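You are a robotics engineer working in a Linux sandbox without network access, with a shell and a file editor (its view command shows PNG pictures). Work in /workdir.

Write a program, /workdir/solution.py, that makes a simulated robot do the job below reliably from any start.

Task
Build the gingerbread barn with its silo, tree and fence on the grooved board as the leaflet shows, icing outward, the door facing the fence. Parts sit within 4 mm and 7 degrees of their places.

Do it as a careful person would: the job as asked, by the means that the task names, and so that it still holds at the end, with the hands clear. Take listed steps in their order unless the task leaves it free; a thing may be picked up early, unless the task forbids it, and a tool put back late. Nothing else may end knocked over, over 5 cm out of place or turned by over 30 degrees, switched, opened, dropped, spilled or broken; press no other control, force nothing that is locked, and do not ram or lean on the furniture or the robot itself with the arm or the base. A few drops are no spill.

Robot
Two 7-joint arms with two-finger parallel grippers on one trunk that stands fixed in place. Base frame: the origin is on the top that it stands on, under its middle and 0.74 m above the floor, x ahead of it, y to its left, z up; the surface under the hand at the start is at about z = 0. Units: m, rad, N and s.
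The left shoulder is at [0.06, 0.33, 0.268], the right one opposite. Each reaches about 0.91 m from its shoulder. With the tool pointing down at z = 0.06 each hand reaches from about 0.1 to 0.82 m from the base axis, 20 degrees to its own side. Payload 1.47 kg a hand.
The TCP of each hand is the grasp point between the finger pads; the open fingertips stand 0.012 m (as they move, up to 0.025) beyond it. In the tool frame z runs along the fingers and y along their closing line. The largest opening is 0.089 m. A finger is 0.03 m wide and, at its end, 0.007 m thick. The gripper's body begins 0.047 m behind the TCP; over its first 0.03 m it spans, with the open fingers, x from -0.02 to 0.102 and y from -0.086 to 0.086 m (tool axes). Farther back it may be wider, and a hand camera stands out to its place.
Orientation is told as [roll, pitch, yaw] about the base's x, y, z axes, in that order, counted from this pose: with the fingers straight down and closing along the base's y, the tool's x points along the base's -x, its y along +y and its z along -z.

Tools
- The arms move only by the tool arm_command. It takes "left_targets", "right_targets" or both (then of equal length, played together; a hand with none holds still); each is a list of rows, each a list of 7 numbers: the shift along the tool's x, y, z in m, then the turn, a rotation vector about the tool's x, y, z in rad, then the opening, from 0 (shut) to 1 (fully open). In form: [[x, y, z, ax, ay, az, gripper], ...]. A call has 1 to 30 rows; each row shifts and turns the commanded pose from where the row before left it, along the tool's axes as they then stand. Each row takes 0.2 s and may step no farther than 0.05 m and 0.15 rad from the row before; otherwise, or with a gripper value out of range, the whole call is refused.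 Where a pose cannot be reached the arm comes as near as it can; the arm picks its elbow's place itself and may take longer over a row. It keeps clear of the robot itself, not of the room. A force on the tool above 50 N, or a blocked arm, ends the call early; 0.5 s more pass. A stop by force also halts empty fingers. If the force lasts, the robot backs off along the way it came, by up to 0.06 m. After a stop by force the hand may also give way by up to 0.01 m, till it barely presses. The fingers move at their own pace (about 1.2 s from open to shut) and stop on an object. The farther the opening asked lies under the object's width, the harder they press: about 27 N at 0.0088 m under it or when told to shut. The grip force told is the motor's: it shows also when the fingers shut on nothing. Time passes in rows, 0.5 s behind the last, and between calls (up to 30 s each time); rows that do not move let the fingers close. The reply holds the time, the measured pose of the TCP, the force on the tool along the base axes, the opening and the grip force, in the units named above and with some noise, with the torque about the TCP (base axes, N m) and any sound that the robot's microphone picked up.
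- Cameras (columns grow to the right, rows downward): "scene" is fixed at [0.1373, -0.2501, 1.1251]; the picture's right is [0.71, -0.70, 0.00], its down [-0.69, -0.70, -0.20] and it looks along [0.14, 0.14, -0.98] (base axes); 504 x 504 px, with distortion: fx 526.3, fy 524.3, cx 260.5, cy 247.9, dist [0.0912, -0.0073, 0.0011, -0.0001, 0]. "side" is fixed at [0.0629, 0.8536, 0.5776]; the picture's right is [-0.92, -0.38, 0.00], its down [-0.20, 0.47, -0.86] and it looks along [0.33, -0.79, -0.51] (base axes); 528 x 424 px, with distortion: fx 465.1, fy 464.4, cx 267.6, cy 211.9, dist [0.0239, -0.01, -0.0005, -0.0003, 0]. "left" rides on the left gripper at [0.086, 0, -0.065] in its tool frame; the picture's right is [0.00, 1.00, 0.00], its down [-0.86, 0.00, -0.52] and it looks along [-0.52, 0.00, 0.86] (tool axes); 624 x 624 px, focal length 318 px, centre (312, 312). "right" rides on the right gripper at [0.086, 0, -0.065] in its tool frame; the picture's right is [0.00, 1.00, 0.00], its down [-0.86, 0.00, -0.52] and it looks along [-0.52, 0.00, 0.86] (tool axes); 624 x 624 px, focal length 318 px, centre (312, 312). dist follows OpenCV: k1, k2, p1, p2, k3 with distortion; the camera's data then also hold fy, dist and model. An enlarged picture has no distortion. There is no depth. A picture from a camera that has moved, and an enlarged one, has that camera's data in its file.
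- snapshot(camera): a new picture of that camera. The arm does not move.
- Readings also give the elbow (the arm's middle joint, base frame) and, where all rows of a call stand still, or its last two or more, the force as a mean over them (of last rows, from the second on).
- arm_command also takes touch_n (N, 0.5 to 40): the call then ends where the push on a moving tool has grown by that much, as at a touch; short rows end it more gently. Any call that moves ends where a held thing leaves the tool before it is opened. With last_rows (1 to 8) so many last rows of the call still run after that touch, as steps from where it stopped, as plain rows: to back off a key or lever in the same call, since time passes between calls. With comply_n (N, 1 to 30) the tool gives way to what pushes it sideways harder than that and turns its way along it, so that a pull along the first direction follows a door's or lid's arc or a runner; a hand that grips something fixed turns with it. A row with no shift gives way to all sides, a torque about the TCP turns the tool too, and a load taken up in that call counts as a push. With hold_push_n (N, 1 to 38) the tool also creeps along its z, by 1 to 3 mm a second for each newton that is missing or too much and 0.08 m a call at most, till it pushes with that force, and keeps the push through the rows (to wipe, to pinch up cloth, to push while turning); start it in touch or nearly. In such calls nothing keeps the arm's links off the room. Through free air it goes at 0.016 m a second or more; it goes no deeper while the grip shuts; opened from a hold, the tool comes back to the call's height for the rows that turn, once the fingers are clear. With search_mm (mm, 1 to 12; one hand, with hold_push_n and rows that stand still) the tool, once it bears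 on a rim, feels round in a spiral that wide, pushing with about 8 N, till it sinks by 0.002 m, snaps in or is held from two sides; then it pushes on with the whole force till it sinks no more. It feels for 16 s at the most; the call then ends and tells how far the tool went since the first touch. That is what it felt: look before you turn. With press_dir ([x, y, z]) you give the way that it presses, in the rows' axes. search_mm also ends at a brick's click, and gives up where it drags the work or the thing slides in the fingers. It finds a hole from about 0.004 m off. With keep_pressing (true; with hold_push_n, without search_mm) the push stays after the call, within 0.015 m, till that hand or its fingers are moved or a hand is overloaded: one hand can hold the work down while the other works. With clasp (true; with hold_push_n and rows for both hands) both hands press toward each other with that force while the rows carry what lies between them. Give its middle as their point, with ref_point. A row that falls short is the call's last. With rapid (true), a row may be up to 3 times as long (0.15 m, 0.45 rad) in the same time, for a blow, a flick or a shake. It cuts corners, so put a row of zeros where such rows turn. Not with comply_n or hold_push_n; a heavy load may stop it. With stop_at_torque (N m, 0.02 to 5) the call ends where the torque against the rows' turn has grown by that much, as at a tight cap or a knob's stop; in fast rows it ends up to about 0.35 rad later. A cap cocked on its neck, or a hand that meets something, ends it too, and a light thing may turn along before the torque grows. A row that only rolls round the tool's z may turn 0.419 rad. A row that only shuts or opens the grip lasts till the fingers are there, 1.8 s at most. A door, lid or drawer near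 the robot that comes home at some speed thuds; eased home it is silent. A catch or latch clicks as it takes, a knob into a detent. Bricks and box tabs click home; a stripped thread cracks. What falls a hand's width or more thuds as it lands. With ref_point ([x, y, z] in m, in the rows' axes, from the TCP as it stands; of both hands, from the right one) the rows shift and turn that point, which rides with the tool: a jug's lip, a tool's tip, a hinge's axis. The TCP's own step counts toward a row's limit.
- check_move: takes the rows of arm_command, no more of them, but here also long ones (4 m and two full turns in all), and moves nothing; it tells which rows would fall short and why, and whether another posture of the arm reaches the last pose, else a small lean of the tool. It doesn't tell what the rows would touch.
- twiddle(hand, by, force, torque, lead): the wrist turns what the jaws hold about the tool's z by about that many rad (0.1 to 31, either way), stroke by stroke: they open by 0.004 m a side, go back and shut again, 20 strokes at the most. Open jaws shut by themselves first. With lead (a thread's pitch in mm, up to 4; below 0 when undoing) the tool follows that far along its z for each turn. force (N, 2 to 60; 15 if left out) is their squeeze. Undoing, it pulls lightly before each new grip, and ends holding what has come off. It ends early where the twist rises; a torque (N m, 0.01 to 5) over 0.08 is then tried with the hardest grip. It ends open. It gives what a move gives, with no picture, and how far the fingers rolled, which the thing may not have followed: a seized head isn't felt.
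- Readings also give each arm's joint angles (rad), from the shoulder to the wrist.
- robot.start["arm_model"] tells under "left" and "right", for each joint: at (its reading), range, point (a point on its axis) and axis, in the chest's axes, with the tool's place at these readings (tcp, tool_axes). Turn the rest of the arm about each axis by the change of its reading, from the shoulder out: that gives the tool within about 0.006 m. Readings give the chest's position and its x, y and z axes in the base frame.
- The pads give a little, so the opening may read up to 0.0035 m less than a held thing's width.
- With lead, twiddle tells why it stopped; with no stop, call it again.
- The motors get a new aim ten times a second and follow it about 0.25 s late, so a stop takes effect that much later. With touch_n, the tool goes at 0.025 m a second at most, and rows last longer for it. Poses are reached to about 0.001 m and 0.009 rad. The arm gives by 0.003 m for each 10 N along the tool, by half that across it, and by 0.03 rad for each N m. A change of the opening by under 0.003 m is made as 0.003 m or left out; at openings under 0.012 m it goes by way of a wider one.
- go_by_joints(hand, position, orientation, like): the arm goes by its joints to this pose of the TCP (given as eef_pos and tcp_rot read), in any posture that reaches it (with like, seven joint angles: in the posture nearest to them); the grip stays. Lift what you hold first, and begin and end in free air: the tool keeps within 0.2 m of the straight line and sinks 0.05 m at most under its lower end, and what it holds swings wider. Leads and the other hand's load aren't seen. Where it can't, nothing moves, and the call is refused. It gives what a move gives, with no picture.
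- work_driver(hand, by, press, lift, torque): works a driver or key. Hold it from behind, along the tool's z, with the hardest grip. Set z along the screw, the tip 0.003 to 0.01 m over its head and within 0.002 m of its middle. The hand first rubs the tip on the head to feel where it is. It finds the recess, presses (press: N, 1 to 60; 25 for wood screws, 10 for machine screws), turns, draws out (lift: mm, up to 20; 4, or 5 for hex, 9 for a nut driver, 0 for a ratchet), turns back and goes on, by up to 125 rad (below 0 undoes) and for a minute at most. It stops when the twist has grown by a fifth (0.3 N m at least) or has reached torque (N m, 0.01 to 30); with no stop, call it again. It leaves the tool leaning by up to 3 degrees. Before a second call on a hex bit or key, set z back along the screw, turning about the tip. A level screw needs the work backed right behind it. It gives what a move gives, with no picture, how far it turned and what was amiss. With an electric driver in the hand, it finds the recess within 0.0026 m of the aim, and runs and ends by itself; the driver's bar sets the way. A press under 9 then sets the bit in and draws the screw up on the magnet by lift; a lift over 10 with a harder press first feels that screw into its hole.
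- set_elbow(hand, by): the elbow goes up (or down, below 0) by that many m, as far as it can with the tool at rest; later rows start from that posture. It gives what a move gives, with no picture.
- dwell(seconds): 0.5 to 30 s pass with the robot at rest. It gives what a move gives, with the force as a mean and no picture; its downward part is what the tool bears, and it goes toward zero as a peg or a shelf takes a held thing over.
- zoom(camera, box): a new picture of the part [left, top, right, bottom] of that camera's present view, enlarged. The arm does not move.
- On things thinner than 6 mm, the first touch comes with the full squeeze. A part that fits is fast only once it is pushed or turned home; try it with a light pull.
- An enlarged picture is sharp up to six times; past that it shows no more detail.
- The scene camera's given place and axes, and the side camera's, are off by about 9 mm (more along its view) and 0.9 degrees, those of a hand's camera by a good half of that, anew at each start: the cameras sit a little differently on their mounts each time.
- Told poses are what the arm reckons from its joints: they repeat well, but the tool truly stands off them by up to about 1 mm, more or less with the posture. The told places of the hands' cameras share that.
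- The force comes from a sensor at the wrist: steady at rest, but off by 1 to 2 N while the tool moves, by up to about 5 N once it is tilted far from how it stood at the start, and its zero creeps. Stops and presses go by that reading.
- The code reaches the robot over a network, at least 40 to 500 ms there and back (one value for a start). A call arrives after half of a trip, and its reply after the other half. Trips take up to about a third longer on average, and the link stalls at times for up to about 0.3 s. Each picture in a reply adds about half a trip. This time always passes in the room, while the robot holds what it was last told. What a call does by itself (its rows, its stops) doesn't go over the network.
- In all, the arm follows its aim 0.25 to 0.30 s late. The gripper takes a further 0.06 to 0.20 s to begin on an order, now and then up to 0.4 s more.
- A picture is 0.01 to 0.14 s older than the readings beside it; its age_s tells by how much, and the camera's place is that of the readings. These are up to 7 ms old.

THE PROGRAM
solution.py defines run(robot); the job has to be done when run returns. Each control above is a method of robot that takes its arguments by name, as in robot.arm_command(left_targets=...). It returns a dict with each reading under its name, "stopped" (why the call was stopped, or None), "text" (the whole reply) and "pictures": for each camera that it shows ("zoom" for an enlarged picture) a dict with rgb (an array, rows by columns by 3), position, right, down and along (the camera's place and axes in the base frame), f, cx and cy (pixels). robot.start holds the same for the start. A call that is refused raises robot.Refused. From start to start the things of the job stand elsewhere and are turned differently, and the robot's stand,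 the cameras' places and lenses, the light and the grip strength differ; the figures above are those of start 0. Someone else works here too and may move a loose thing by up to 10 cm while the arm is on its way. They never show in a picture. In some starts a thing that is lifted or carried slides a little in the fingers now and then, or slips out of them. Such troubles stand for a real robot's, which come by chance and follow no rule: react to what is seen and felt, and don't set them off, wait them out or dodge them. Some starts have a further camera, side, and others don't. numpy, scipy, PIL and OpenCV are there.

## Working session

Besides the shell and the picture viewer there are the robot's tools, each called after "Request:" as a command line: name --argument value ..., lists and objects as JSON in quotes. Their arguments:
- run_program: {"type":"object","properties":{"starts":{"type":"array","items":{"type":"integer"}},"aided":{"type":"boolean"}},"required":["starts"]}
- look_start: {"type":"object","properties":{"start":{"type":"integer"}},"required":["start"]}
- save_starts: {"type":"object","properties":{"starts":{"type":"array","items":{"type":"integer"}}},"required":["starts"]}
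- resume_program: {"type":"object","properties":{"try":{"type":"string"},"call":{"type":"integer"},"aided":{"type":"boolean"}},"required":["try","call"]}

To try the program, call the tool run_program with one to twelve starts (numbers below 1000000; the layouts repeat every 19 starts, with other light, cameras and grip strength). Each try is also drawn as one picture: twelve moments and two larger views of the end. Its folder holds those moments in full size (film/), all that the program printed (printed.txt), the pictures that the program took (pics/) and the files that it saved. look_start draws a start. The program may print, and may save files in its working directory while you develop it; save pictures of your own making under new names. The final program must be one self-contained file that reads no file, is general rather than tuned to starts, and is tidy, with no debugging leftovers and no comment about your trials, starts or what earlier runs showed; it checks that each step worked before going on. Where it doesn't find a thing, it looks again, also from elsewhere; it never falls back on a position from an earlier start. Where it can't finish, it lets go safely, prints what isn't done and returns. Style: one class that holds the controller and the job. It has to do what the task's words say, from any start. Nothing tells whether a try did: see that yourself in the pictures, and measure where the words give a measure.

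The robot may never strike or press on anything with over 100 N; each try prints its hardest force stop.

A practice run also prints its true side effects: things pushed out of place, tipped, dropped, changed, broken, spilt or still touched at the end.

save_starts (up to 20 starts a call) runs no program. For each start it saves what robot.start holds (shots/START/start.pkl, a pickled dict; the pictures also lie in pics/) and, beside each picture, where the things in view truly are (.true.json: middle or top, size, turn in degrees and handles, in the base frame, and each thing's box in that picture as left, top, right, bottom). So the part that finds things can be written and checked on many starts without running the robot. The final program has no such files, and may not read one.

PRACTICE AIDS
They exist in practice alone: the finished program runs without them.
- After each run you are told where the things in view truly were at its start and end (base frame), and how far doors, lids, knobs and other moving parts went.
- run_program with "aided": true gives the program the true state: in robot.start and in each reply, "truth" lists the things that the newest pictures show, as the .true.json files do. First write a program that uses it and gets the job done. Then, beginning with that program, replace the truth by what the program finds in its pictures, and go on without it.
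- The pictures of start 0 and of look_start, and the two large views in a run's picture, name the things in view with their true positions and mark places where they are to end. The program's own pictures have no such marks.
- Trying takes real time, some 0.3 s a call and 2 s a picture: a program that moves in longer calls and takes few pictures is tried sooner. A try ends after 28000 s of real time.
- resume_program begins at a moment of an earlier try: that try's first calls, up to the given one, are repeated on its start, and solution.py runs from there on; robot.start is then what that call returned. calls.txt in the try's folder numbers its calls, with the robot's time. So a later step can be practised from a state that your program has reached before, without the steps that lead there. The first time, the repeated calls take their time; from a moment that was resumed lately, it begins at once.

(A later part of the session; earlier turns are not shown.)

```bash
cd /workdir && sed -n 1,420p dev/main.py
```

```text
"""Builds the gingerbread barn with its silo, tree and fence on the grooved board."""
from collections import Counter
from itertools import product
from types import SimpleNamespace

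import cv2
import numpy as np
from numpy.linalg import inv, norm
from scipy.ndimage import binary_dilation, binary_opening, grey_closing, maximum_filter1d, uniform_filter
from scipy.spatial.transform import Rotation

MM = 0.001
DEG = np.pi / 180
UP = np.array([0.0, 0.0, 1.0])
HANDS = ("left", "right")
TOOL_DOWN = np.diag([-1.0, 1.0, -1.0, 1.0])
FULL_OPENING = 0.0889
CLEAR_HEIGHT, FLYING_HEIGHT = 0.145, 0.43
SIDES = {"left": 1, "right": -1}
MAP_ORIGIN, MAP_SIZE, MAP_CELL = np.array([-0.2, -0.9]), (100, 180), 0.01
CELLS = np.moveaxis(np.indices(MAP_SIZE), 0, 2) * MAP_CELL + MAP_ORIGIN
LOOKOUTS = ((-55, 0.30, 55), (-68, 0.36, 325), (-45, 0.44, 215), (-10, 0.42, 180), (25, 0.40, 215), (30, 0.28, 325),
            (84, 0.36, 180))
MAST, MAST_BEARING = np.array([-0.08, 0]), 113 * DEG
WOOD = np.array([0.175, 0.32])

# The kit, in mm. Places are in the board's frame: x to the right, y to the back.
FLOOR = 8
BARN = (-38, 24)
GABLE_OFFSET, WALL_OFFSET = 47.25, 41.75
SILO_PLACE, TREE_PLACE, FENCE_PLACE = (74.1, 46), (76.3, -40.2), (-38, -72.3)
PEAK, PITCH = 98, 40 * DEG
RACK_FLOOR, RACK_SLOTS = 6, (-52, 0, 52)
SETBACKS = 10
EASY = 14
ORDER = ("gable", "window gable", "door gable", "wall", "roof", "stick", "silo", "dome", "fence", "tree")
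PLATES = ("gable", "wall", "tree")
HOLDERS = {"gable": "rack", "wall": "rack", "tree": "rack", "fence": "rack", "stick": "rest"}
COVERS = {"gable": "roof", "wall": "roof", "roof": "stick", "silo": "dome"}
EDGE_GRIPS = {"wall": ((0, 33, 0), (0, 23, 0), (5, 28, 90)), "fence": ((0, 29, 0), (0, 9, 0), (5, 19, 90)),
              "tree": ((0, 32, 0),), "gable": ((29, 71.2, 133),)}
ICING = {"door gable": ("icing", (-25, -5, 14), (25, 0, 56)), "window gable": ("green", (-18, -5, 34), (18, 0, 70)),
         "wall": ("icing", (-33, -5, 23), (33, 0, 50)), "fence": ("icing", (-33, -5, 12), (33, 5, 38)),
         "roof": ("icing", (-35, -60, 6), (35, 60, 8)), "silo": ("icing", (-20, -20, 15), (20, 20, 82))}
KIT = ("board", "rack", "rack", "rest", "stick", "gable", "gable", "wall", "wall", "tree", "fence", "dome",
       "roof", "roof", "silo")


def unit(vectors):
    return vectors / np.maximum(norm(vectors, axis=-1, keepdims=True), 1e-12)


def ramp(value, zero, one):
    return np.clip((value - zero) / (one - zero), 0, 1)


def wrap(angle):
    return (angle + np.pi) % (2 * np.pi) - np.pi


def frame(place=(0, 0, 0), turn=(0, 0, 0)):
    """A 4 x 4 pose from a place and a rotation vector."""
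    pose = np.eye(4)
    pose[:3, :3] = cv2.Rodrigues(np.array(turn, float))[0]
    pose[:3, 3] = place
    return pose


def spot(x=0, y=0, z=0, yaw=0, pitch=0):
    """A pose from a place in mm, a turn about z and then one about the new y."""
    return frame(np.array([x, y, z]) * MM, yaw * UP) @ frame(turn=(0, pitch, 0))


def turn_of(pose):
    return Rotation.from_matrix(pose[:3, :3]).as_rotvec()


def apply(pose, points):
    return np.asarray(points) @ pose[:3, :3].T + pose[:3, 3]


def heading(pose):
    return np.arctan2(-pose[0, 1], pose[1, 1])


def cells(points):
    """Indices into a map of the table for the points."""
    return tuple(np.clip(np.round((points[..., :2] - MAP_ORIGIN) / MAP_CELL), 0, np.array(MAP_SIZE) - 1).astype(int).T)


def circle(radius, z, middle=(0, 0), corners=24):
    angles = np.arange(corners) * 2 * np.pi / corners
    return np.c_[middle[0] + radius * np.cos(angles), middle[1] + radius * np.sin(angles), np.full(corners, z)]


def block(x0, x1, y0, y1, z0, z1):
    return [[(x0, y0, z), (x1, y0, z), (x1, y1, z), (x0, y1, z)] for z in (z0, z1)]


def biscuit(outline):
    return [[(x, y, z) for x, z in outline] for y in (-3.5, 3.5)]


def turned(profile):
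    return [(circle(*low), circle(*high)) for low, high in zip(profile, profile[1:])]


def kerb(middle, inner, outer):
    (x, y), (a, b), (c, d) = middle, inner, outer
    return [block(x + x0, x + x1, y + y0, y + y1, FLOOR, 20)
            for x0, x1, y0, y1 in ((-c, c, b, d), (-c, c, -d, -b), (-c, -a, -b, b), (a, c, -b, b))]


def make_shape(solids, paints, bevel=0.0, spacing=2.0):
    """A union of convex solids, each given by its two end faces in mm, with points along its edges."""
    paints = [paints] * len(solids) if isinstance(paints, str) else paints
    planes, samples, corners, facets = [], [], [], []
    for ends, paint in zip(solids, paints):
        low, high = np.array(ends, float) * MM
        count = len(low)
        cap = np.cross(low[1] - low[0], low[2] - low[1])
        normals = unit(np.vstack([np.cross(np.roll(low, -1, 0) - low, high - low), cap, cap]))
        anchors = np.vstack([low, low[0], high[0]])
        normals *= np.sign(((anchors - (low + high).mean(0) / 2) * normals).sum(1))[:, None]
        planes.append(np.c_[normals, -(normals * anchors).sum(1)])
        corners += [low, high]
        for i in range(count):
            j = (i + 1) % count
            facets += [((low[i], low[j], high[j]), normals[i]), ((low[i], high[j], high[i]), normals[i]),
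                       ((low[0], low[i], low[j]), normals[count]), ((high[0], high[i], high[j]), normals[count + 1])]
            for a, b, face, side in ((low[i], low[j], count, i), (high[i], high[j], count + 1, i),
                                     (low[j], high[j], i, j)):
                steps = max(1, int(norm(b - a) / (spacing * MM)))
                samples += [(a + (k + 0.5) / steps * (b - a), unit(b - a), normals[face], normals[side], paint)
                            for k in range(steps)]
    shape = SimpleNamespace(planes=np.vstack(planes), starts=np.cumsum([0] + [len(p) for p in planes[:-1]]),
                            corners=np.vstack(corners), bevel=bevel * MM, paint=paints[0])
    points, along, first, second, paint = (np.array(column) for column in zip(*samples))
    exposed = np.minimum(gap(shape, points + 5e-4 * first - 2e-4 * second),
                         gap(shape, points + 5e-4 * second - 2e-4 * first)) > -1e-5
    keep = exposed | ((first * second).sum(1) > 0.7) | ((paint == "red") & (gap(shape, points + 5e-4 * second) > 1e-4))
    shape.points, shape.along, shape.paints = points[keep], along[keep], paint[keep]
    shape.first, shape.second = first[keep], second[keep]
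    shape.skin = np.vstack([shape.points, shape.corners])
    shape.middle = (shape.corners.min(0) + shape.corners.max(0)) / 2
    shape.radius = norm(shape.corners - shape.middle, axis=1).max()
    shape.solids = [np.vstack(ends) * MM for ends in solids]
    patches, normals = scatter(*map(np.array, zip(*facets)), 400)
    bare = gap(shape, patches + 0.001 * normals) > 0
    shape.patches, shape.normals = patches[bare], normals[bare]
    dots, normals = scatter(*map(np.array, zip(*facets)), 4000)
    inland = (gap(shape, dots + 0.001 * normals) > 0) & (gap(shape, dots - 0.003 * normals) < -0.0025)
    shape.dots, shape.dot_normals = dots[inland], normals[inland]
    return shape


def scatter(triangles, normals, count):
    """Points spread evenly over triangles, with their normals."""
    areas = np.cumsum(norm(np.cross(*np.diff(triangles, axis=1).transpose(1, 0, 2)), axis=1))
    index = np.arange(count) + 0.5
    chosen = np.searchsorted(areas, index / count * areas[-1])
    a, b = np.sqrt(index * 0.7548777 % 1), index * 0.5698403 % 1
    return np.einsum("ij,ijk->ik", np.c_[1 - a, a * (1 - b), a * b], triangles[chosen]), normals[chosen]


def resting(shape, attitude):
    """The pose in which a shape, turned like this, lies on z = 0 with its middle over the origin."""
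    middle = apply(attitude, shape.middle)
    return frame((-middle[0], -middle[1], -apply(attitude, shape.corners)[:, 2].min())) @ attitude


def gap(shape, points):
    """How far each point lies outside the shape; below zero inside."""
    depths = points @ shape.planes[:, :3].T + shape.planes[:, 3]
    return np.maximum.reduceat(depths, shape.starts, axis=1).min(1)


def blocked(shape, points, eye, slack=3e-4):
    """Whether the shape cuts the line from each point to the eye."""
    near = points @ shape.planes[:, :3].T + shape.planes[:, 3] + slack
    fall = near - (shape.planes[:, :3] @ eye + shape.planes[:, 3] + slack)
    fall[np.abs(fall) < 1e-12] = 1e-12
    cut = near / fall
    enter = np.maximum.reduceat(np.where(fall > 0, cut, 0), shape.starts, axis=1)
    leave = np.minimum.reduceat(np.where(fall < 0, cut, 1), shape.starts, axis=1)
    return (np.maximum(enter, 0) < np.minimum(leave, 1)).any(1)


def fingertip(opening):
    """How far the fingertips stand beyond the TCP at an opening, both in mm."""
    return 24.7 - (opening / 2 - 9) ** 2 / 99


def hand_shape(opening):
    """The gripper with its camera and wrist in the tool frame, at an opening in mm."""
    half, tip = opening / 2, fingertip(opening)
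    knuckle = [(half, tip - 39), (half + 13, tip - 39), (54 + 0.38 * opening, -38 - 0.35 * opening), (40, -95)]
    solids = [[block(-23, 23, -51, 51, -47, 0)[0], block(-38, 38, -51, 51, -160, 0)[0]],
              block(-57, -30, -15, 15, -125, -80), [circle(55, z, corners=8) for z in (-160, -280)]]
    for s in (-1, 1):
        solids += [block(-15.5, 15.5, s * half, s * (half + 7), tip - 40, tip),
                   block(-9, 9, s * (half + 7), s * (half + 13), tip - 40, tip - 8),
                   [[(x, s * y, z) for y, z in knuckle] for x in (-14, 14)]]
    return solids


def kit_shapes():
    """Every kind of thing in the kit. Plates stand on z = 0 with their iced face toward -y."""
    down, out = np.array([np.cos(PITCH), -np.sin(PITCH)]), np.array([np.sin(PITCH), np.cos(PITCH)])
    eave, shoulder = np.array([0, PEAK]) + 71 * down, (45, PEAK - 45 * np.tan(PITCH))
    gable = [biscuit([(-45, 0), (45, 0), shoulder, (0, PEAK), (-45, shoulder[1])])]
    for piece in ([(45, 38.3), (56.2, 42.3), eave, shoulder],
                  [(56.2, 42.3), eave + 7 * out + 5.5 * down, eave + 7 * out, eave]):
        gable += [biscuit([(s * x, z) for x, z in piece]) for s in (-1, 1)]
    tree = [block(-10, 10, -3.5, 3.5, 0, 17.5), biscuit([(-14.2, 55.6), (14.2, 55.6), (0, 77.6)])]
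    tree += [biscuit([(-a, low), (a, low), (b, high), (-b, high)])
             for a, low, b, high in ((27.4, 17.5, 11.5, 37.5), (21.4, 37.5, 6.8, 55.6))]
    board = [block(-115, 115, -92, 92, 0, FLOOR - 0.6),
             block(BARN[0] - 37.5, BARN[0] + 37.5, BARN[1] - 43, BARN[1] + 43, FLOOR, 20)]
    board += kerb(BARN, (46, 51.5), (49.4, 55)) + kerb(TREE_PLACE, (10.75, 4.25), (14.3, 7.7))
    board += kerb(FENCE_PLACE, (35, 4.25), (38.3, 7.7))
    rims = [(circle(19.5, z, SILO_PLACE), circle(24.3, z, SILO_PLACE)) for z in (FLOOR, 20)]
    board += [[(inner[i - 1], outer[i - 1], outer[i], inner[i]) for inner, outer in rims] for i in range(24)]
    rack = [block(-49.7, 49.7, -68, 68, 0, RACK_FLOOR)]
    rack += [block(-50, 50, y + s * 4.5, y + s * 10.8, RACK_FLOOR, 18) for y in RACK_SLOTS for s in (-1, 1)]
    rest = [block(-18, 18, -40, 40, 0, 5)]
    rest += [block(s * 6.2, s * 18, t * 30, t * 40, 5, 19.2) for s in (-1, 1) for t in (-1, 1)]
    dome = turned([(19.8, 6.8), (20.1, 14), (18.6, 20), (15.5, 25), (10.8, 28.5), (3, 30.2)])
    rings = [turned([(20.3, z - 0.6), (20.3, z + 0.6)])[0] for z in range(20, 81, 12)]
    return {
        "board": make_shape(board, "white"),
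        "rack": make_shape(rack, "blue", 0.8),
        "rest": make_shape(rest, "blue", 0.8),
        "gable": make_shape(gable, "biscuit", 0.8),
        "wall": make_shape([block(-42.75, 42.75, -3.5, 3.5, 0, 56.1)], "biscuit", 0.8),
        "fence": make_shape([block(-34, 34, -3.5, 3.5, 0, 38.1)], "biscuit", 0.8),
        "tree": make_shape(tree, "biscuit", 0.8),
        "roof": make_shape([block(-34.6, 34.6, -59.1, 59.1, 0, 6.7)] + turned([(10, 6.7), (9.6, 19), (6.8, 23.5)]),
                           ["biscuit", "red", "red"], 0.5),
        "stick": make_shape([[circle(6.05, y)[:, [0, 2, 1]] for y in (-55.4, 55.4)]], "white"),
        "silo": make_shape(turned([(19.1, 0), (19.1, 86.3)]) + rings, ["biscuit"] + ["icing"] * len(rings)),
        "dome": make_shape(dome + turned([(9, 0), (9, 6.8)]), "red"),
    }


class BarnBuilder:
    """Drives both arms, keeps a model of the kit up to date from the cameras, and does the job."""

    def __init__(self, robot):
        self.robot = robot
        self.readings = dict(robot.start)
        chest = np.array(robot.start["chest position"])
        self.shoulder = {h: (chest + robot.start["arm_model"][h]["point"][0])[:2] for h in HANDS}
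        self.grip = {h: 1.0 for h in HANDS}
        self.load = {h: None for h in HANDS}
        self.nominal_mount = frame((0.086, 0, -0.065), (0, -31.15 * DEG, 0)) @ frame(turn=90 * DEG * UP)
        self.mount = {h: self.nominal_mount for h in HANDS}
        self.calibrated = set()
        self.cast = {camera: self.colour_cast(picture) for camera, picture in robot.start["pictures"].items()}
        self.shapes = kit_shapes()
        self.hand_shapes = {}
        self.things = [SimpleNamespace(name=kind, kind=kind, shape=self.shapes[kind], pose=None, base=None, seat=None,
                                       lost=False, read=False, held=None, taken=None, down=None, slide=0, grasp=None,
                                       refusals=0, tried=[], anchor=None, last=np.array([0.3, 0]))
                       for kind in KIT]
        self.board = self.things[0]
        self.heights, self.fixtures = np.zeros(MAP_SIZE), norm(CELLS - MAST, axis=2) < 0.13

    # ------------------------------------------------------------------ motion

    def tool(self, hand):
        pose = frame(self.readings[hand + "_eef_pos"])
        pose[:3, :3] = Rotation.from_euler("xyz", self.readings[hand + "_tcp_rot"]).as_matrix()
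        return pose @ TOOL_DOWN

    def opening(self, hand):
        return self.readings[hand + "_opening"] / MM

    def hand_model(self, opening):
        """The hand's shape for sight lines, and points on it and on its camera for clearances."""
        key = int(round(opening))
        if key not in self.hand_shapes:
            shape = make_shape(hand_shape(key), "black", spacing=6)
            camera = make_shape([block(75, 108, -14, 14, -102, -66)], "black", spacing=6)
            shape.skin = np.vstack([shape.skin, camera.skin])
            self.hand_shapes[key] = shape
        return self.hand_shapes[key]

    def rows(self, hand, poses, step=0.04, swing=0.14, start=None):
        """Rows that take the tool from where it stands through the poses."""
        rows, last = [], self.tool(hand) if start is None else start
        for pose in poses:
            shift, turn = pose[:3, 3] - last[:3, 3], turn_of(inv(last) @ pose)
            count = max(1, int(np.ceil(max(norm(shift) / step, norm(turn) / swing))))
            for k in range(count):
                axes = (last @ frame(turn=turn * k / count))[:3, :3]
                rows.append([*map(float, axes.T @ shift / count), *map(float, turn / count), self.grip[hand]])
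            last = pose
        return rows

    def send(self, hand, rows, **options):
        """Plays rows; tells why they were stopped, or None."""
        for first in range(0, len(rows), 30):
            reply = self.robot.arm_command(**{hand + "_targets": rows[first:first + 30]}, **options)
            self.readings.update(reply)
            if reply["stopped"]:
                return reply["stopped"]
        return None

    def still(self, hand, count):
        return [[0.0] * 6 + [self.grip[hand]]] * count

    def move(self, hand, poses, step=0.04, **options):
        """Moves through the poses and comes to rest; raises an error unless the last one is reached."""
        for way in (poses, poses[-1:]):
            stopped = self.send(hand, self.rows(hand, way, step) + self.still(hand, 2), **options)
            miss = inv(poses[-1]) @ self.tool(hand)
            if not stopped and norm(miss[:3, 3]) < 0.003 and norm(turn_of(miss)) < 0.03:
                return
            if stopped or norm(miss[:3, 3]) > 0.03:
                break
        raise RuntimeError(f"the {hand} hand did not arrive ({stopped or 'out of reach'})")

    def set_opening(self, hand, opening):
        self.grip[hand] = float(np.clip(opening * MM / FULL_OPENING, 0, 1))
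        self.send(hand, self.still(hand, 1))
        self.send(hand, self.still(hand, 2))

    def azimuth(self, hand, pose):
        x, y = pose[:2, 3] - self.shoulder[hand]
        return np.arctan2(y, x)

    def wrist(self, hand):
        """The tool's heading against the arm's, counted from the wrist's one end stop to the other."""
        rough = np.pi + self.readings[hand + "_joint angles"][6] * SIDES[hand]
        tool = self.tool(hand)
        return rough + wrap(heading(tool) - self.azimuth(hand, tool) - rough)

    def post(self, hand, azimuth, radius, height, wrist):
        """A pose with the fingers down, by the arm's azimuth and reach and the wrist's angle."""
        return frame((*self.shoulder[hand], height), azimuth * UP) @ frame((radius, 0, 0), wrist * UP) @ TOOL_DOWN

    def post_over(self, hand, pose):
        """Azimuth, radius, height and wrist angle of the high post from which a pose is best come to."""
        wrist_pose = pose @ spot(z=-247)
        azimuth = self.azimuth(hand, wrist_pose)
        radius = np.clip(norm(wrist_pose[:2, 3] - self.shoulder[hand]), 0.3, 0.45)
        return azimuth, radius, FLYING_HEIGHT, np.clip((heading(pose) - azimuth) % (2 * np.pi), 0.2, 2 * np.pi - 0.2)

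    def headroom(self, points):
        """How far the lowest of the points stays above whatever stands about besides the kit."""
        heights = self.heights[cells(points)]
        return np.where(heights > 0, points[:, 2] - heights, 1).min()

    def raised(self, pose, skin):
        """The pose lifted clear of the kit: upward, or back along the tool where it leans away from a near base."""
        rise = max(0, CLEAR_HEIGHT - apply(pose, skin)[:, 2].min())
        outward = min((pose[:2, 3] - base for base in self.shoulder.values()), key=norm)
        leans_away = norm(outward) < 0.24 and pose[:2, 2] @ unit(outward) < -0.15
        return frame(rise * (pose[:3, 2] / pose[2, 2] if leans_away else UP)) @ pose

    def route(self, hand, start, goal, wrist, cargo=None):
        """Poses up, across and down, round the arm's own base and the way that the wrist can turn."""
        skin = self.hand_model(40).skin if cargo is None else np.vstack([self.hand_model(40).skin, cargo])
        ends = [self.raised(pose, skin) for pose in (start, goal)]
        wanted = (heading(goal) - self.azimuth(hand, ends[1])) % (2 * np.pi)
        choices = [w for w in wanted + 2 * np.pi * np.array([-1, 0, 1]) if -0.2 < w < 2 * np.pi + 0.2]
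        final = min(choices, key=lambda w: abs(w - wrist))
        first = wrist + wrap(self.azimuth(hand, start) - self.azimuth(hand, ends[0]))
        yaws = (first + self.azimuth(hand, ends[0]), final + self.azimuth(hand, ends[1]))
        tilts = [frame(turn=-yaw * UP) @ frame(turn=turn_of(pose)) for yaw, pose in zip(yaws, ends)]
        radii = [norm(pose[:2, 3] - self.shoulder[hand]) for pose in ends]
        heights = [pose[2, 3] for pose in ends]
        poses = [ends[0]]
        for t in np.linspace(0, 1, 9)[1:]:
            outward = (1 - t) * ends[0][:2, 3] + t * ends[1][:2, 3] - self.shoulder[hand]
            least = min(0.28, radii[0] + 0.8 * t, radii[1] + 0.8 * (1 - t))
            climb = min(1, 2 * t) if heights[1] > heights[0] else max(0, 2 * t - 1)
            place = np.append(self.shoulder[hand] + unit(outward) * max(norm(outward), least),
                              (1 - climb) * heights[0] + climb * heights[1])
            share = np.clip(t * 1.6 - 0.3, 0, 1) if min(radii) < 0.25 else t
            lean = tilts[0] @ frame(turn=share * turn_of(inv(tilts[0]) @ tilts[1]))
            poses.append(frame(place, (yaws[0] + share * (yaws[1] - yaws[0])) * UP) @ lean)
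        rises = np.array([max(0, 0.025 - self.headroom(apply(pose, skin))) for pose in poses])
        rises = maximum_filter1d(rises, 3)
        return [frame(rise * UP) @ pose for rise, pose in zip(rises, poses)] + [goal], final

    def can_reach(self, hand, poses):
        try:
            reply = self.robot.check_move(**{hand + "_targets": self.rows(hand, poses, 4, 4)})
        except self.robot.Refused:
            return False
        return "fall short" not in reply["text"]

    def cargo(self, hand):
        load = self.load[hand]
        return None if load is None else apply(load.held, load.shape.corners)

    def climb(self, hand):
        """Takes the hand up to where nothing stands in its way."""
        tool = self.tool(hand)
        if tool[2, 3] > FLYING_HEIGHT - 0.02:
            return
        wrist = np.clip(self.wrist(hand), 0.2, 2 * np.pi - 0.2)
        goal = self.post(hand, *self.post_over(hand, tool)[:3], wrist)
        way = self.route(hand, tool, goal, self.wrist(hand), self.cargo(hand))[0]
        if self.can_reach(hand, way):
            return self.move(hand, way)
        self.send(hand, self.rows(hand, [way[0], way[0] @ spot(z=-60)]) + self.still(hand, 2))
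        if self.tool(hand)[2, 3] < way[0][2, 3] - 0.02:
            raise RuntimeError(f"the {hand} hand cannot rise")

    def past_mast(self, hand, azimuth):
        """How far an arm at this azimuth has swung inward beyond the mast."""
        return -SIDES[hand] * azimuth - MAST_BEARING

    def fly(self, hand, azimuth, radius, height, wrist):
        """Goes by the joints to a high post, tucked in where it passes the mast; tells whether it could."""
        self.climb(hand)
        start = self.azimuth(hand, self.tool(hand))
```

```bash
cd /workdir && sed -n 420,800p dev/main.py
```

```text
        start = self.azimuth(hand, self.tool(hand))
        legs = [(azimuth, radius, wrist)]
        if self.past_mast(hand, start) * self.past_mast(hand, azimuth) < 0:
            gate, aside = -SIDES[hand] * MAST_BEARING, 0.6 * np.sign(azimuth - start)
            legs[:0] = [(gate + turn, 0.225, 1 if wrist < np.pi else 2 * np.pi - 1) for turn in (-aside, aside)]
        for end, reach, twist in legs:
            for stop in np.linspace(start, end, 2 + int(abs(end - start) / 1.2))[1:]:
                if not self.go_by_joints(hand, stop, reach, height, twist):
                    return False
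            start = end
        return True

    def go_by_joints(self, hand, azimuth, radius, height, wrist):
        """Comes to a post with the elbow upright; tells whether it could."""
        pose = self.post(hand, azimuth, radius, height, wrist)
        like = [-SIDES[hand] * azimuth, -0.3, 0, 1.8, 0, 1.3, SIDES[hand] * (wrist - np.pi)]
        try:
            reply = self.robot.go_by_joints(hand=hand, position=pose[:3, 3].tolist(), like=[*map(float, like)],
                                            orientation=[0.0, 0.0, float(heading(pose))])
        except self.robot.Refused:
            self.note("refused")
            return False
        self.readings.update(reply)
        if reply["stopped"]:
            raise RuntimeError(f"the {hand} hand did not arrive ({reply['stopped']})")
        return True

    def way_to(self, hand, goal):
        """A way to the goal that the arm can follow, or None; for a far goal the hand first flies over it."""
        start, end = self.azimuth(hand, self.tool(hand)), self.azimuth(hand, goal)
        direct = abs(end - start) < 0.5 or self.load[hand] and self.past_mast(hand, start) < 0
        for flying in (False, True) if direct else (True,):
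            if not flying or self.fly(hand, *self.post_over(hand, goal)):
                way = self.route(hand, self.tool(hand), goal, self.wrist(hand), self.cargo(hand))[0]
                if self.can_reach(hand, way):
                    return way
        return None

    def travel(self, hand, goal):
        way = self.way_to(hand, goal)
        if way is None:
            raise RuntimeError(f"the {hand} hand finds no way")
        if self.headroom(apply(goal, self.hand_model(40).skin)) > 0:
            return self.move(hand, way)
        self.move(hand, way[:-1])
        self.move(hand, way[-1:], touch_n=8)

    def park(self, hand):
        """Swings the arm out to its own side, high above everything."""
        post = SIDES[hand] * 84 * DEG, 0.42, 0.48, np.pi
        if norm(self.tool(hand) - self.post(hand, *post)) > 0.1 and not self.fly(hand, *post):
            raise RuntimeError(f"the {hand} arm cannot get out of the way")

    def make_room(self, hand):
        self.park(HANDS[1 - HANDS.index(hand)])

    # ------------------------------------------------------------------ seeing

    @staticmethod
    def chroma(rgb):
        """How much redder than green, and how much greener than blue, each pixel is."""
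        return -np.diff(np.log(rgb.astype(np.float32) + 8), axis=2)

    def colour_cast(self, picture):
        """The camera's tint, judged by the wood of the table."""
        tints = self.chroma(cv2.blur(picture["rgb"], (5, 5))).reshape(-1, 2) - WOOD
        return np.median(np.vstack([tints[(np.abs(tints) < (0.1, 0.15)).all(1)], np.zeros((999, 2))]), axis=0)

    def make_view(self, camera, picture, pose):
        """A smoothed picture with its camera's pose, lens and tint."""
        rgb = cv2.GaussianBlur(picture["rgb"].astype(np.float32), (0, 0), 0.8)
        return SimpleNamespace(pose=pose, f=picture["f"], centre=np.array([picture["cx"], picture["cy"]]) - 0.5,
                               rgb=rgb, cast=self.cast[camera], size=np.array(rgb.shape[1::-1]), hand=None)

    def hues(self, view, rgb):
        """For colours from a view: how warm and how yellow they are, and how much they look like each material."""
        warm, yellow = np.moveaxis(self.chroma(rgb) - view.cast.astype(np.float32), 2, 0)
        least = np.minimum(np.minimum(rgb[..., 0], rgb[..., 1]), rgb[..., 2])
        return {"warm": warm, "yellow": yellow,
                "biscuit": ramp(warm - 0.1 * yellow, 0.2, 0.33) * ramp(warm - 0.5 * yellow, 0.6, 0.4),
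                "red": ramp(warm - 0.5 * yellow, 0.4, 0.7),
                "blue": ramp(warm + yellow, -0.1, -0.3),
                "green": ramp(warm, 0.05, -0.1) * ramp(yellow, 0.25, 0.45),
                "icing": ramp(np.hypot(warm, yellow), 0.45, 0.25) * ramp(least, 35, 70),
                "white": least / 255}

    def project(self, view, points):
        local = (points - view.pose[:3, 3]) @ view.pose[:3, :3]
        return local[..., :2] / np.maximum(local[..., 2:], 1e-3) * view.f + view.centre

    def look(self, hand, points=None, margin=0.012):
        """A picture from a hand's camera, enlarged on the points if there are any."""
        tool = self.tool(hand)
        whole = self.robot.start["pictures"][hand]
        width = whole["rgb"].shape[0]
        side = width
        if points is not None:
            lens = SimpleNamespace(pose=tool @ self.mount[hand], f=whole["f"],
                                   centre=np.array([whole["cx"], whole["cy"]]))
            cloud = np.vstack([points + sign * margin * axis for axis in np.eye(3) for sign in (-1, 1)])
            pixels = np.clip(self.project(lens, cloud), 0, width)
            side = int(np.clip(np.ptp(pixels, axis=0).max(), width / 6, width))
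        if side > 0.9 * width:
            picture = self.robot.snapshot(camera=hand)["pictures"][hand]
        else:
            left, top = np.clip((pixels.min(0) + pixels.max(0) - side) / 2, 0, width - side).astype(int).tolist()
            picture = self.robot.zoom(camera=hand, box=[left, top, left + side, top + side])["pictures"]["zoom"]
        axes = np.c_[picture["right"], picture["down"], picture["along"]] @ self.nominal_mount[:3, :3].T
        tool[:3, :3] = Rotation.from_matrix(axes).as_matrix()
        view = self.make_view(hand, picture, tool @ self.mount[hand])
        view.hand, view.tool, view.fingers = hand, tool, self.hand_model(self.opening(hand))
        return view

    def screens(self, view, thing=None):
        """The shapes, with their poses, that may hide a thing in a view."""
        others = [(t.shape, t.pose) for t in self.things if t is not thing and t.pose is not None]
        return others + ([(view.fingers, view.tool)] if view.hand else [])

    def outline(self, view, thing, pose):
        """The thing's edge points that should show: their paints, places, outward and running directions."""
        shape, eye = thing.shape, apply(inv(pose), view.pose[:3, 3])
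        rays = unit(eye - shape.points)
        facing, other = (rays * shape.first).sum(1), (rays * shape.second).sum(1)
        creased = thing.kind == "board"
        chosen = np.flatnonzero((shape.first[:, 2] > 0.9) & (facing > 0) if creased else facing * other < 0)
        points, rays, first, second = shape.points[chosen], rays[chosen], shape.first[chosen], shape.second[chosen]
        across = unit(np.cross(shape.along[chosen], rays))
        across *= np.sign((across * (second + first * (facing[chosen] * other[chosen] < 0)[:, None])).sum(1))[:, None]
        if creased:
            shown = ~blocked(shape, points + 2e-4 * first, eye, 1e-5)
        else:
            backed = blocked(shape, points + 8e-4 * across - 0.2 * rays, eye)
            ringed = backed & ~blocked(shape, points + 8e-4 * across, eye)
            shown = np.where(shape.paints[chosen] == "icing", ringed, ~backed)
            rounding = ((first + second) * across).sum(1) / (1 + (first * second).sum(1)) - 1
            points = points - shape.bevel * rounding[:, None] * across
        points, across, rays = apply(pose, points), across @ pose[:3, :3].T, rays @ pose[:3, :3].T
        pixels = self.project(view, points)
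        shown &= ((pixels > 3) & (pixels < view.size - 4)).all(1)
        for screen, place in self.screens(view, thing):
            sight = apply(place, screen.middle) - points
            near = shown & (norm(np.cross(sight, rays), axis=1) < screen.radius + 0.003)
            if near.any():
                behind = 0.3 * (screen.paint == shape.paint)
                for side in (-1e-3, 1e-3):
                    probe = points[near] + side * across[near] - behind * rays[near]
                    shown[near] &= ~blocked(screen, apply(inv(place), probe), apply(inv(place), view.pose[:3, 3]))
        chosen = chosen[shown]
        return shape.paints[chosen], points[shown], across[shown], shape.along[chosen] @ pose[:3, :3].T

    def measure(self, view, thing, pose, reach):
        """For each outline point: place, outward direction, offset of the edge seen there, and trust in it."""
        paints, points, across, along = self.outline(view, thing, pose)
        if len(points) == 0:
            return points, across, np.zeros(0), np.zeros(0)
        pixels = self.project(view, points)
        tangent = unit(self.project(view, points + 1e-4 * along) - pixels)
        normal = tangent[:, ::-1] * (-1, 1)
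        scale = ((self.project(view, points + 1e-4 * across) - pixels) * normal).sum(1) / 1e-4
        normal, scale = normal * np.sign(scale)[:, None], np.maximum(np.abs(scale), 1)
        half = int(np.clip(reach * np.median(scale), 3, 90)) + 4
        steps = np.arange(-half, half + 1)
        line = pixels[:, None] + steps[None, :, None] * normal[:, None]
        strips = [cv2.remap(view.rgb, (line + k * tangent[:, None]).astype(np.float32), None, cv2.INTER_LINEAR,
                            borderMode=cv2.BORDER_REPLICATE) for k in (-1.5, 0, 1.5)]
        colours, hues = sum(strips) / 3, [self.hues(view, strip) for strip in strips]
        slope = norm(colours[:, 4:-2] - colours[:, 2:-4], axis=2)
        likeness = sum(hue[paint] * (paints == paint)[:, None] for hue, paint in product(hues, set(paints))) / 3
        drop = np.clip(likeness[:, :-6] - likeness[:, 6:], 0, 1)
        crest = np.zeros(slope.shape, bool)
        crest[:, 1:-1] = (slope[:, 1:-1] >= slope[:, :-2]) & (slope[:, 1:-1] > slope[:, 2:])
        nearness = np.exp(-0.5 * (steps[3:-3] / np.maximum(reach * scale, 2)[:, None]) ** 2)
        merit = crest * np.sqrt(slope * drop) * nearness
        row, best = np.arange(len(points)), np.clip(merit.argmax(1), 1, slope.shape[1] - 2)
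        before, top, after = slope[row, best - 1], slope[row, best], slope[row, best + 1]
        fine = np.clip(0.5 * (before - after) / np.minimum(before - 2 * top + after, -1e-6), -1, 1)
        trust = crest[row, best] * ramp(drop[row, best], 0.05, 0.3) * ramp(top, 4, 20)
        return points, across, (steps[3:-3][best] + fine) / scale, trust

    @staticmethod
    def levers(points, across, pose):
        """How far each edge point goes outward as a frame shifts along and turns about its own axes."""
        return np.c_[across @ pose[:3, :3], np.cross(points - pose[:3, 3], across) @ pose[:3, :3]]

    @staticmethod
    def solve(levers, offsets, trust, reach, spread, so_far):
        """The robust least-squares step, held toward the first guess as tightly as the spread says."""
        step, hold = np.zeros(len(spread)), np.asarray(spread, float) ** -2
        for _ in range(8):
            weights = trust / (1 + ((offsets - levers @ step) / (0.4 * reach)) ** 2) ** 2 / 5e-4 ** 2
            step = np.linalg.solve(levers.T @ (levers * weights[:, None]) + np.diag(hold),
                                   levers.T @ (weights * offsets) - hold * so_far)
        return step

    def fit(self, views, thing, pose, spread, reach=0.006, pivot=None, squash=0.0):
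        """Fits the thing's outline to the pictures; gives its pose and the share of the outline that agrees.

        The spread tells how far the pivot may shift and turn, and how much the thing may be squashed along its y.
        """
        pivot = pose if pivot is None else pivot
        inside, total = inv(pivot) @ pose, np.append(np.zeros(6), squash)
        for span in np.geomspace(max(reach, 0.002), 0.001, 7):
            now = pivot @ frame(total[:3], total[3:6])
            squashed = now @ np.diag([1, 1 + np.clip(total[6], -0.3, 0.3), 1, 1]) @ inside
            found = [self.measure(view, thing, squashed, span) for view in views]
            points, across, offsets, trust = (np.concatenate(column) for column in zip(*found))
            levers = np.c_[self.levers(points, across, now), (across @ now[:3, 1]) * apply(inv(now), points)[:, 1]]
            step = self.solve(levers, offsets, trust, span, spread, total)
            total += step
        slack = max(6e-4, 0.8 * norm(pose[:3, 3] - views[0].pose[:3, 3]) / views[0].f)
        agree = (trust > 0.3) & (np.abs(offsets - levers @ step) < slack)
        return pivot @ frame(total[:3], total[3:6]) @ inside, agree.sum() / max(len(agree), 25)

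    def in_sight(self, views, thing):
        """Whether enough of a thing's outline should show to judge it by."""
        return sum(len(self.outline(view, thing, thing.pose)[1]) for view in views) > 40

    def visit(self, hand, points, stands, distance):
        """Takes a picture of the points from the first stand that is free; a stand is heading, bearing and slant."""
        for yaw, bearing, slant in stands:
            eye = points.mean(0) + distance * apply(spot(yaw=bearing, pitch=slant), UP)
            pose = spot(yaw=yaw, pitch=-max(0, slant - 30 * DEG)) @ TOOL_DOWN
            pose[:3, 3] = eye - pose[:3, :3] @ self.mount[hand][:3, 3]
            skin = apply(pose, self.hand_model(89).skin)
            free = self.headroom(skin) > 0.02 and skin[:, 2].min() > CLEAR_HEIGHT - 0.01
            way = self.way_to(hand, pose) if free and self.strain(hand, pose, 0.24) < 10 else None
            if way and self.attempt(lambda: self.move(hand, way)):
                return self.look(hand, points, 0.025)
        return None

    def close_ups(self, points, bearings, distance=0.27):
        """Slanted pictures of the points from about these bearings, by the hand that has the easier way."""
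        for hand in sorted(HANDS, key=lambda h: abs(norm(points.mean(0)[:2] - self.shoulder[h]) - 0.4)):
            self.make_room(hand)
            self.grip[hand] = 1.0
            views = [self.visit(hand, points, [(bearing + (180 + turn) * DEG, bearing + aside * DEG, slant * DEG)
                                               for slant in (36, 24, 48) for aside in (0, 30, -30, 55, -55)
                                               for turn in (aside, aside + 40, aside - 40)], distance)
                     for bearing in bearings]
            views = [view for view in views if view]
            if len(views) > 1:
                break
        return views

    def calibrate(self, hand):
        """Finds how the camera sits on the hand, from pictures of the board from all round."""
        self.make_room(hand)
        base, views = self.azimuth(hand, self.board.pose), []
        plan = [(40, 50, 0.32), (100, -40, 0.40), (160, 60, 0.33), (205, -70, 0.39), (260, 40, 0.38), (320, -60, 0.33)]
        for wrist, aside, distance in plan if self.wrist(hand) < np.pi else plan[::-1]:
            stands = [(base + wrist * DEG, base + (wrist + 180 + turn) * DEG, slant * DEG)
                      for slant in (28, 15) for turn in (aside, -aside, 0)]
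            views.append(self.visit(hand, apply(self.board.pose, self.board.shape.solids[0]), stands, distance))
        views = [view for view in views if view]
        if len(views) < 3:
            raise RuntimeError(f"the {hand} camera cannot get round the board")
        self.adjust_mount(hand, views)

    def adjust_mount(self, hand, views):
        """Fits the camera's mount and the board's pose to all the pictures together."""
        board = self.board
        first_pose, first_mount, total = frame(-board.pose[2, 3] * UP) @ board.pose, self.mount[hand], np.zeros(12)
        spread = [0.02, 0.02, 0.0003, 1e-4, 1e-4, 0.1] + [0.006] * 3 + [0.012] * 3
        for span in np.geomspace(0.016, 0.001, 14):
            pose, levers, offsets, trusts = first_pose @ frame(total[:3], total[3:6]), [], [], []
            for view in views:
                view.pose = view.tool @ first_mount @ frame(total[6:9], total[9:])
                points, across, offset, trust = self.measure(view, board, pose, span)
                levers.append(np.c_[self.levers(points, across, pose), -self.levers(points, across, view.pose)])
                offsets.append(offset)
                trusts.append(trust)
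            offsets, trusts = np.concatenate(offsets), np.concatenate(trusts)
            total += self.solve(np.vstack(levers), offsets, 0.2 * trusts, span, spread, total)
        agreement = np.mean((trusts > 0.3) & (np.abs(offsets) < 6e-4))
        self.note("calibrated", hand, len(views), agreement, total)
        if agreement < 0.5:
            raise RuntimeError(f"the {hand} camera's pictures of the board do not agree")
        self.mount[hand] = first_mount @ frame(total[6:9], total[9:])
        self.calibrated.add(hand)
        self.shift(board, first_pose @ frame(total[:3], total[3:6]))
        board.anchor = board.pose

    def note(self, *words):
        pass

    # ------------------------------------------------------------------ finding

    def silhouettes(self, view, placed):
        """A mask of the pixels that the shapes cover; placed lists shapes with their poses."""
        mask = np.zeros(view.size[::-1], np.uint8)
        for shape, pose in placed:
            for solid in shape.solids:
                points = apply(pose, solid)
                if ((points - view.pose[:3, 3]) @ view.pose[:3, 2]).min() > 0.005:
                    cv2.fillConvexPoly(mask, cv2.convexHull(self.project(view, points).round().astype(np.int32)), 1)
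        return mask

    def pixel_values(self, view, image, points):
        """The image's value where each point shows; zero outside the picture."""
        pixels = np.clip(np.round(self.project(view, points)), -1, view.size).astype(int)
        return np.pad(image, (0, 1))[pixels[..., 1], pixels[..., 0]]

    def evidence(self, view, thing):
        """From -1 to 1 for each pixel: whether it shows the thing's material, where nothing else explains that."""
        kernel = np.ones([1 + 2 * int(np.ceil(0.003 * view.f / view.pose[2, 3]))] * 2)
        paint, hues = thing.shape.paint, self.hues(view, view.rgb)
        warm, yellow, white = hues["warm"], hues["yellow"], hues["white"]
        regions = {"biscuit": np.maximum.reduce([ramp(warm - 0.6 * yellow, 0.03, 0.07), hues["biscuit"],
                                                 hues["green"] * (thing.kind != "silo")]),
                   "white": ramp(white, 0.25, 0.4) * ramp(np.hypot(warm, yellow), 0.25, 0.15),
                   "blue": ramp(warm + yellow, 0.3, 0.1) * ramp(white, 0.5, 0.35), "red": hues["red"]}
        likeness = cv2.morphologyEx(regions[paint].astype(np.float32), cv2.MORPH_CLOSE, kernel)
        excuse = regions[{"rack": "biscuit", "rest": "white"}[thing.kind]] if paint == "blue" else 0
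        alike = (paint, "red", "black", "white" if paint == "blue" else paint)
        known = self.silhouettes(view, [screen for screen in self.screens(view, thing) if screen[0].paint in alike])
        return np.where(cv2.dilate(known, kernel), 0, likeness - (1 - likeness) * (1 - excuse))

    def gather(self, views, maps, shape, poses):
        """How much evidence the shape's silhouette covers at each pose; a view that is blocked counts little."""
        axes = poses[:, :3, :3].transpose(0, 2, 1)
        points, normals = shape.patches @ axes + poses[:, None, :3, 3], shape.normals @ axes
        gathered = 0
        for view, evidence in zip(views, maps):
            facing = np.maximum(normals @ unit(view.pose[:3, 3] - points.mean(1))[..., None], 0)[..., 0]
            gathered += np.maximum((facing * self.pixel_values(view, evidence, points)).mean(1), -0.1 * facing.mean(1))
        return gathered

    def guesses(self, views, maps, shape, heights, attitudes, barred):
        """Poses of a shape in the cells where the evidence for it stands out most, but for the barred ones."""
        places = np.array([np.dstack([CELLS, np.full(MAP_SIZE, height)]) for height in heights])
        values = np.array([self.pixel_values(view, image, places) for view, image in zip(views, maps)])
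        hits = np.maximum(values, -0.3).sum(0) / ((values != 0).sum(0) + 3)
        around = uniform_filter(hits, (1, *[int(3 * shape.radius / MAP_CELL)] * 2), mode="nearest")
        hits -= 2 * np.maximum(around, 0) + 2 * barred
        places = places[hits >= min(0.4 * hits.max(), hits.max())]
        places = places[::1 + len(places) * len(attitudes) // 4000]
        return [frame(place) @ attitude @ frame(-shape.middle) for place in places for attitude in attitudes]

    def hunt(self, views, maps, shape, poses, sway, crowd=3):
        """Jiggles the likeliest poses, at most crowd of them to a place, toward more evidence; gives the best first."""
        poses, seeds = np.array(poses), []
        batches = np.array_split(poses, 1 + len(poses) // 250)
        poses = poses[np.argsort(-np.concatenate([self.gather(views, maps, shape, batch) for batch in batches]))]
        while len(poses) and len(seeds) < 9:
            seeds.append(poses[0])
            poses = poses[norm(poses[:, :3] - seeds[-1][:3], axis=1) @ (1, 1, 1, 25) > 1]
            middles = [group[:, :3] @ np.append(shape.middle, 1) for group in (poses, np.array(seeds))]
            poses = poses[(norm(middles[0][:, None] - middles[1], axis=2) < 0.06).sum(1) < crowd]
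        seeds, random = np.array(seeds), np.random.default_rng(0)
        for scale in np.geomspace(1, 0.08, 16):
            steps = random.normal(size=(len(seeds), 24, 6)) * sway * scale
            steps[:, 0] = 0
            tries = np.array([[frame(middle + step[:3], step[3:]) @ frame(-middle) @ seed for step in row]
                              for seed, middle, row in zip(seeds, seeds[:, :3] @ np.append(shape.middle, 1), steps)])
            scores = self.gather(views, maps, shape, tries.reshape(-1, 4, 4)).reshape(len(seeds), -1)
            seeds, best = tries[np.arange(len(seeds)), scores.argmax(1)], scores.max(1)
        self.note("hunted", best.max())
        return [seeds[i] for i in np.argsort(-best) if best[i] > max(0.05, 0.5 * best.max())]

    def clearest(self, views, maps, shape, pose, count):
        """The hands' views in which a shape at this pose shows best."""
        merits = [bool(view.hand) * self.gather([view], [image], shape, pose[None])[0]
                  * view.f / norm(view.pose[:3, 3] - pose[:3, 3]) for view, image in zip(views, maps)]
        return [views[i] for i in np.argsort(merits)[::-1][:count]]

    def find(self, views, thing):
        """Looks for a thing that stands upright on the table or in its holder; tells whether its outline was found."""
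        shape, maps = thing.shape, [self.evidence(view, thing) for view in views]
        if thing.kind in HOLDERS:
            candidates = [(self.where(home), home.base) for home in self.stations(thing)[::2]]
        else:
            poses = self.guesses(views, maps, shape, [shape.middle[2]], [spot(yaw=k * 30 * DEG) for k in range(6)],
                                 (norm(CELLS - MAST, axis=2) < 0.2) * (shape.paint == "blue"))
            poses = self.hunt(views, maps, shape, poses, [0.008, 0.008, 0, 0, 0, 0.25], 2)
            turns = (0, np.pi) if thing is self.board else (0,)
            candidates = [(pose @ spot(yaw=turn), None) for pose in poses for turn in turns]
        best = 0.35 if shape.paint in ("blue", "white") else 0.2
        spread = [0.01, 0.01, 0.0003, 0.02 if thing.kind in PLATES else 0.002, 0.002, 0.1, 1e-4]
        for pose, base in candidates:
            chosen = self.clearest(views, maps, shape, pose, 1 if thing is self.board else 2)
            pose, support = self.fit(chosen, thing, pose, spread, 0.004 if base else 0.012)
```

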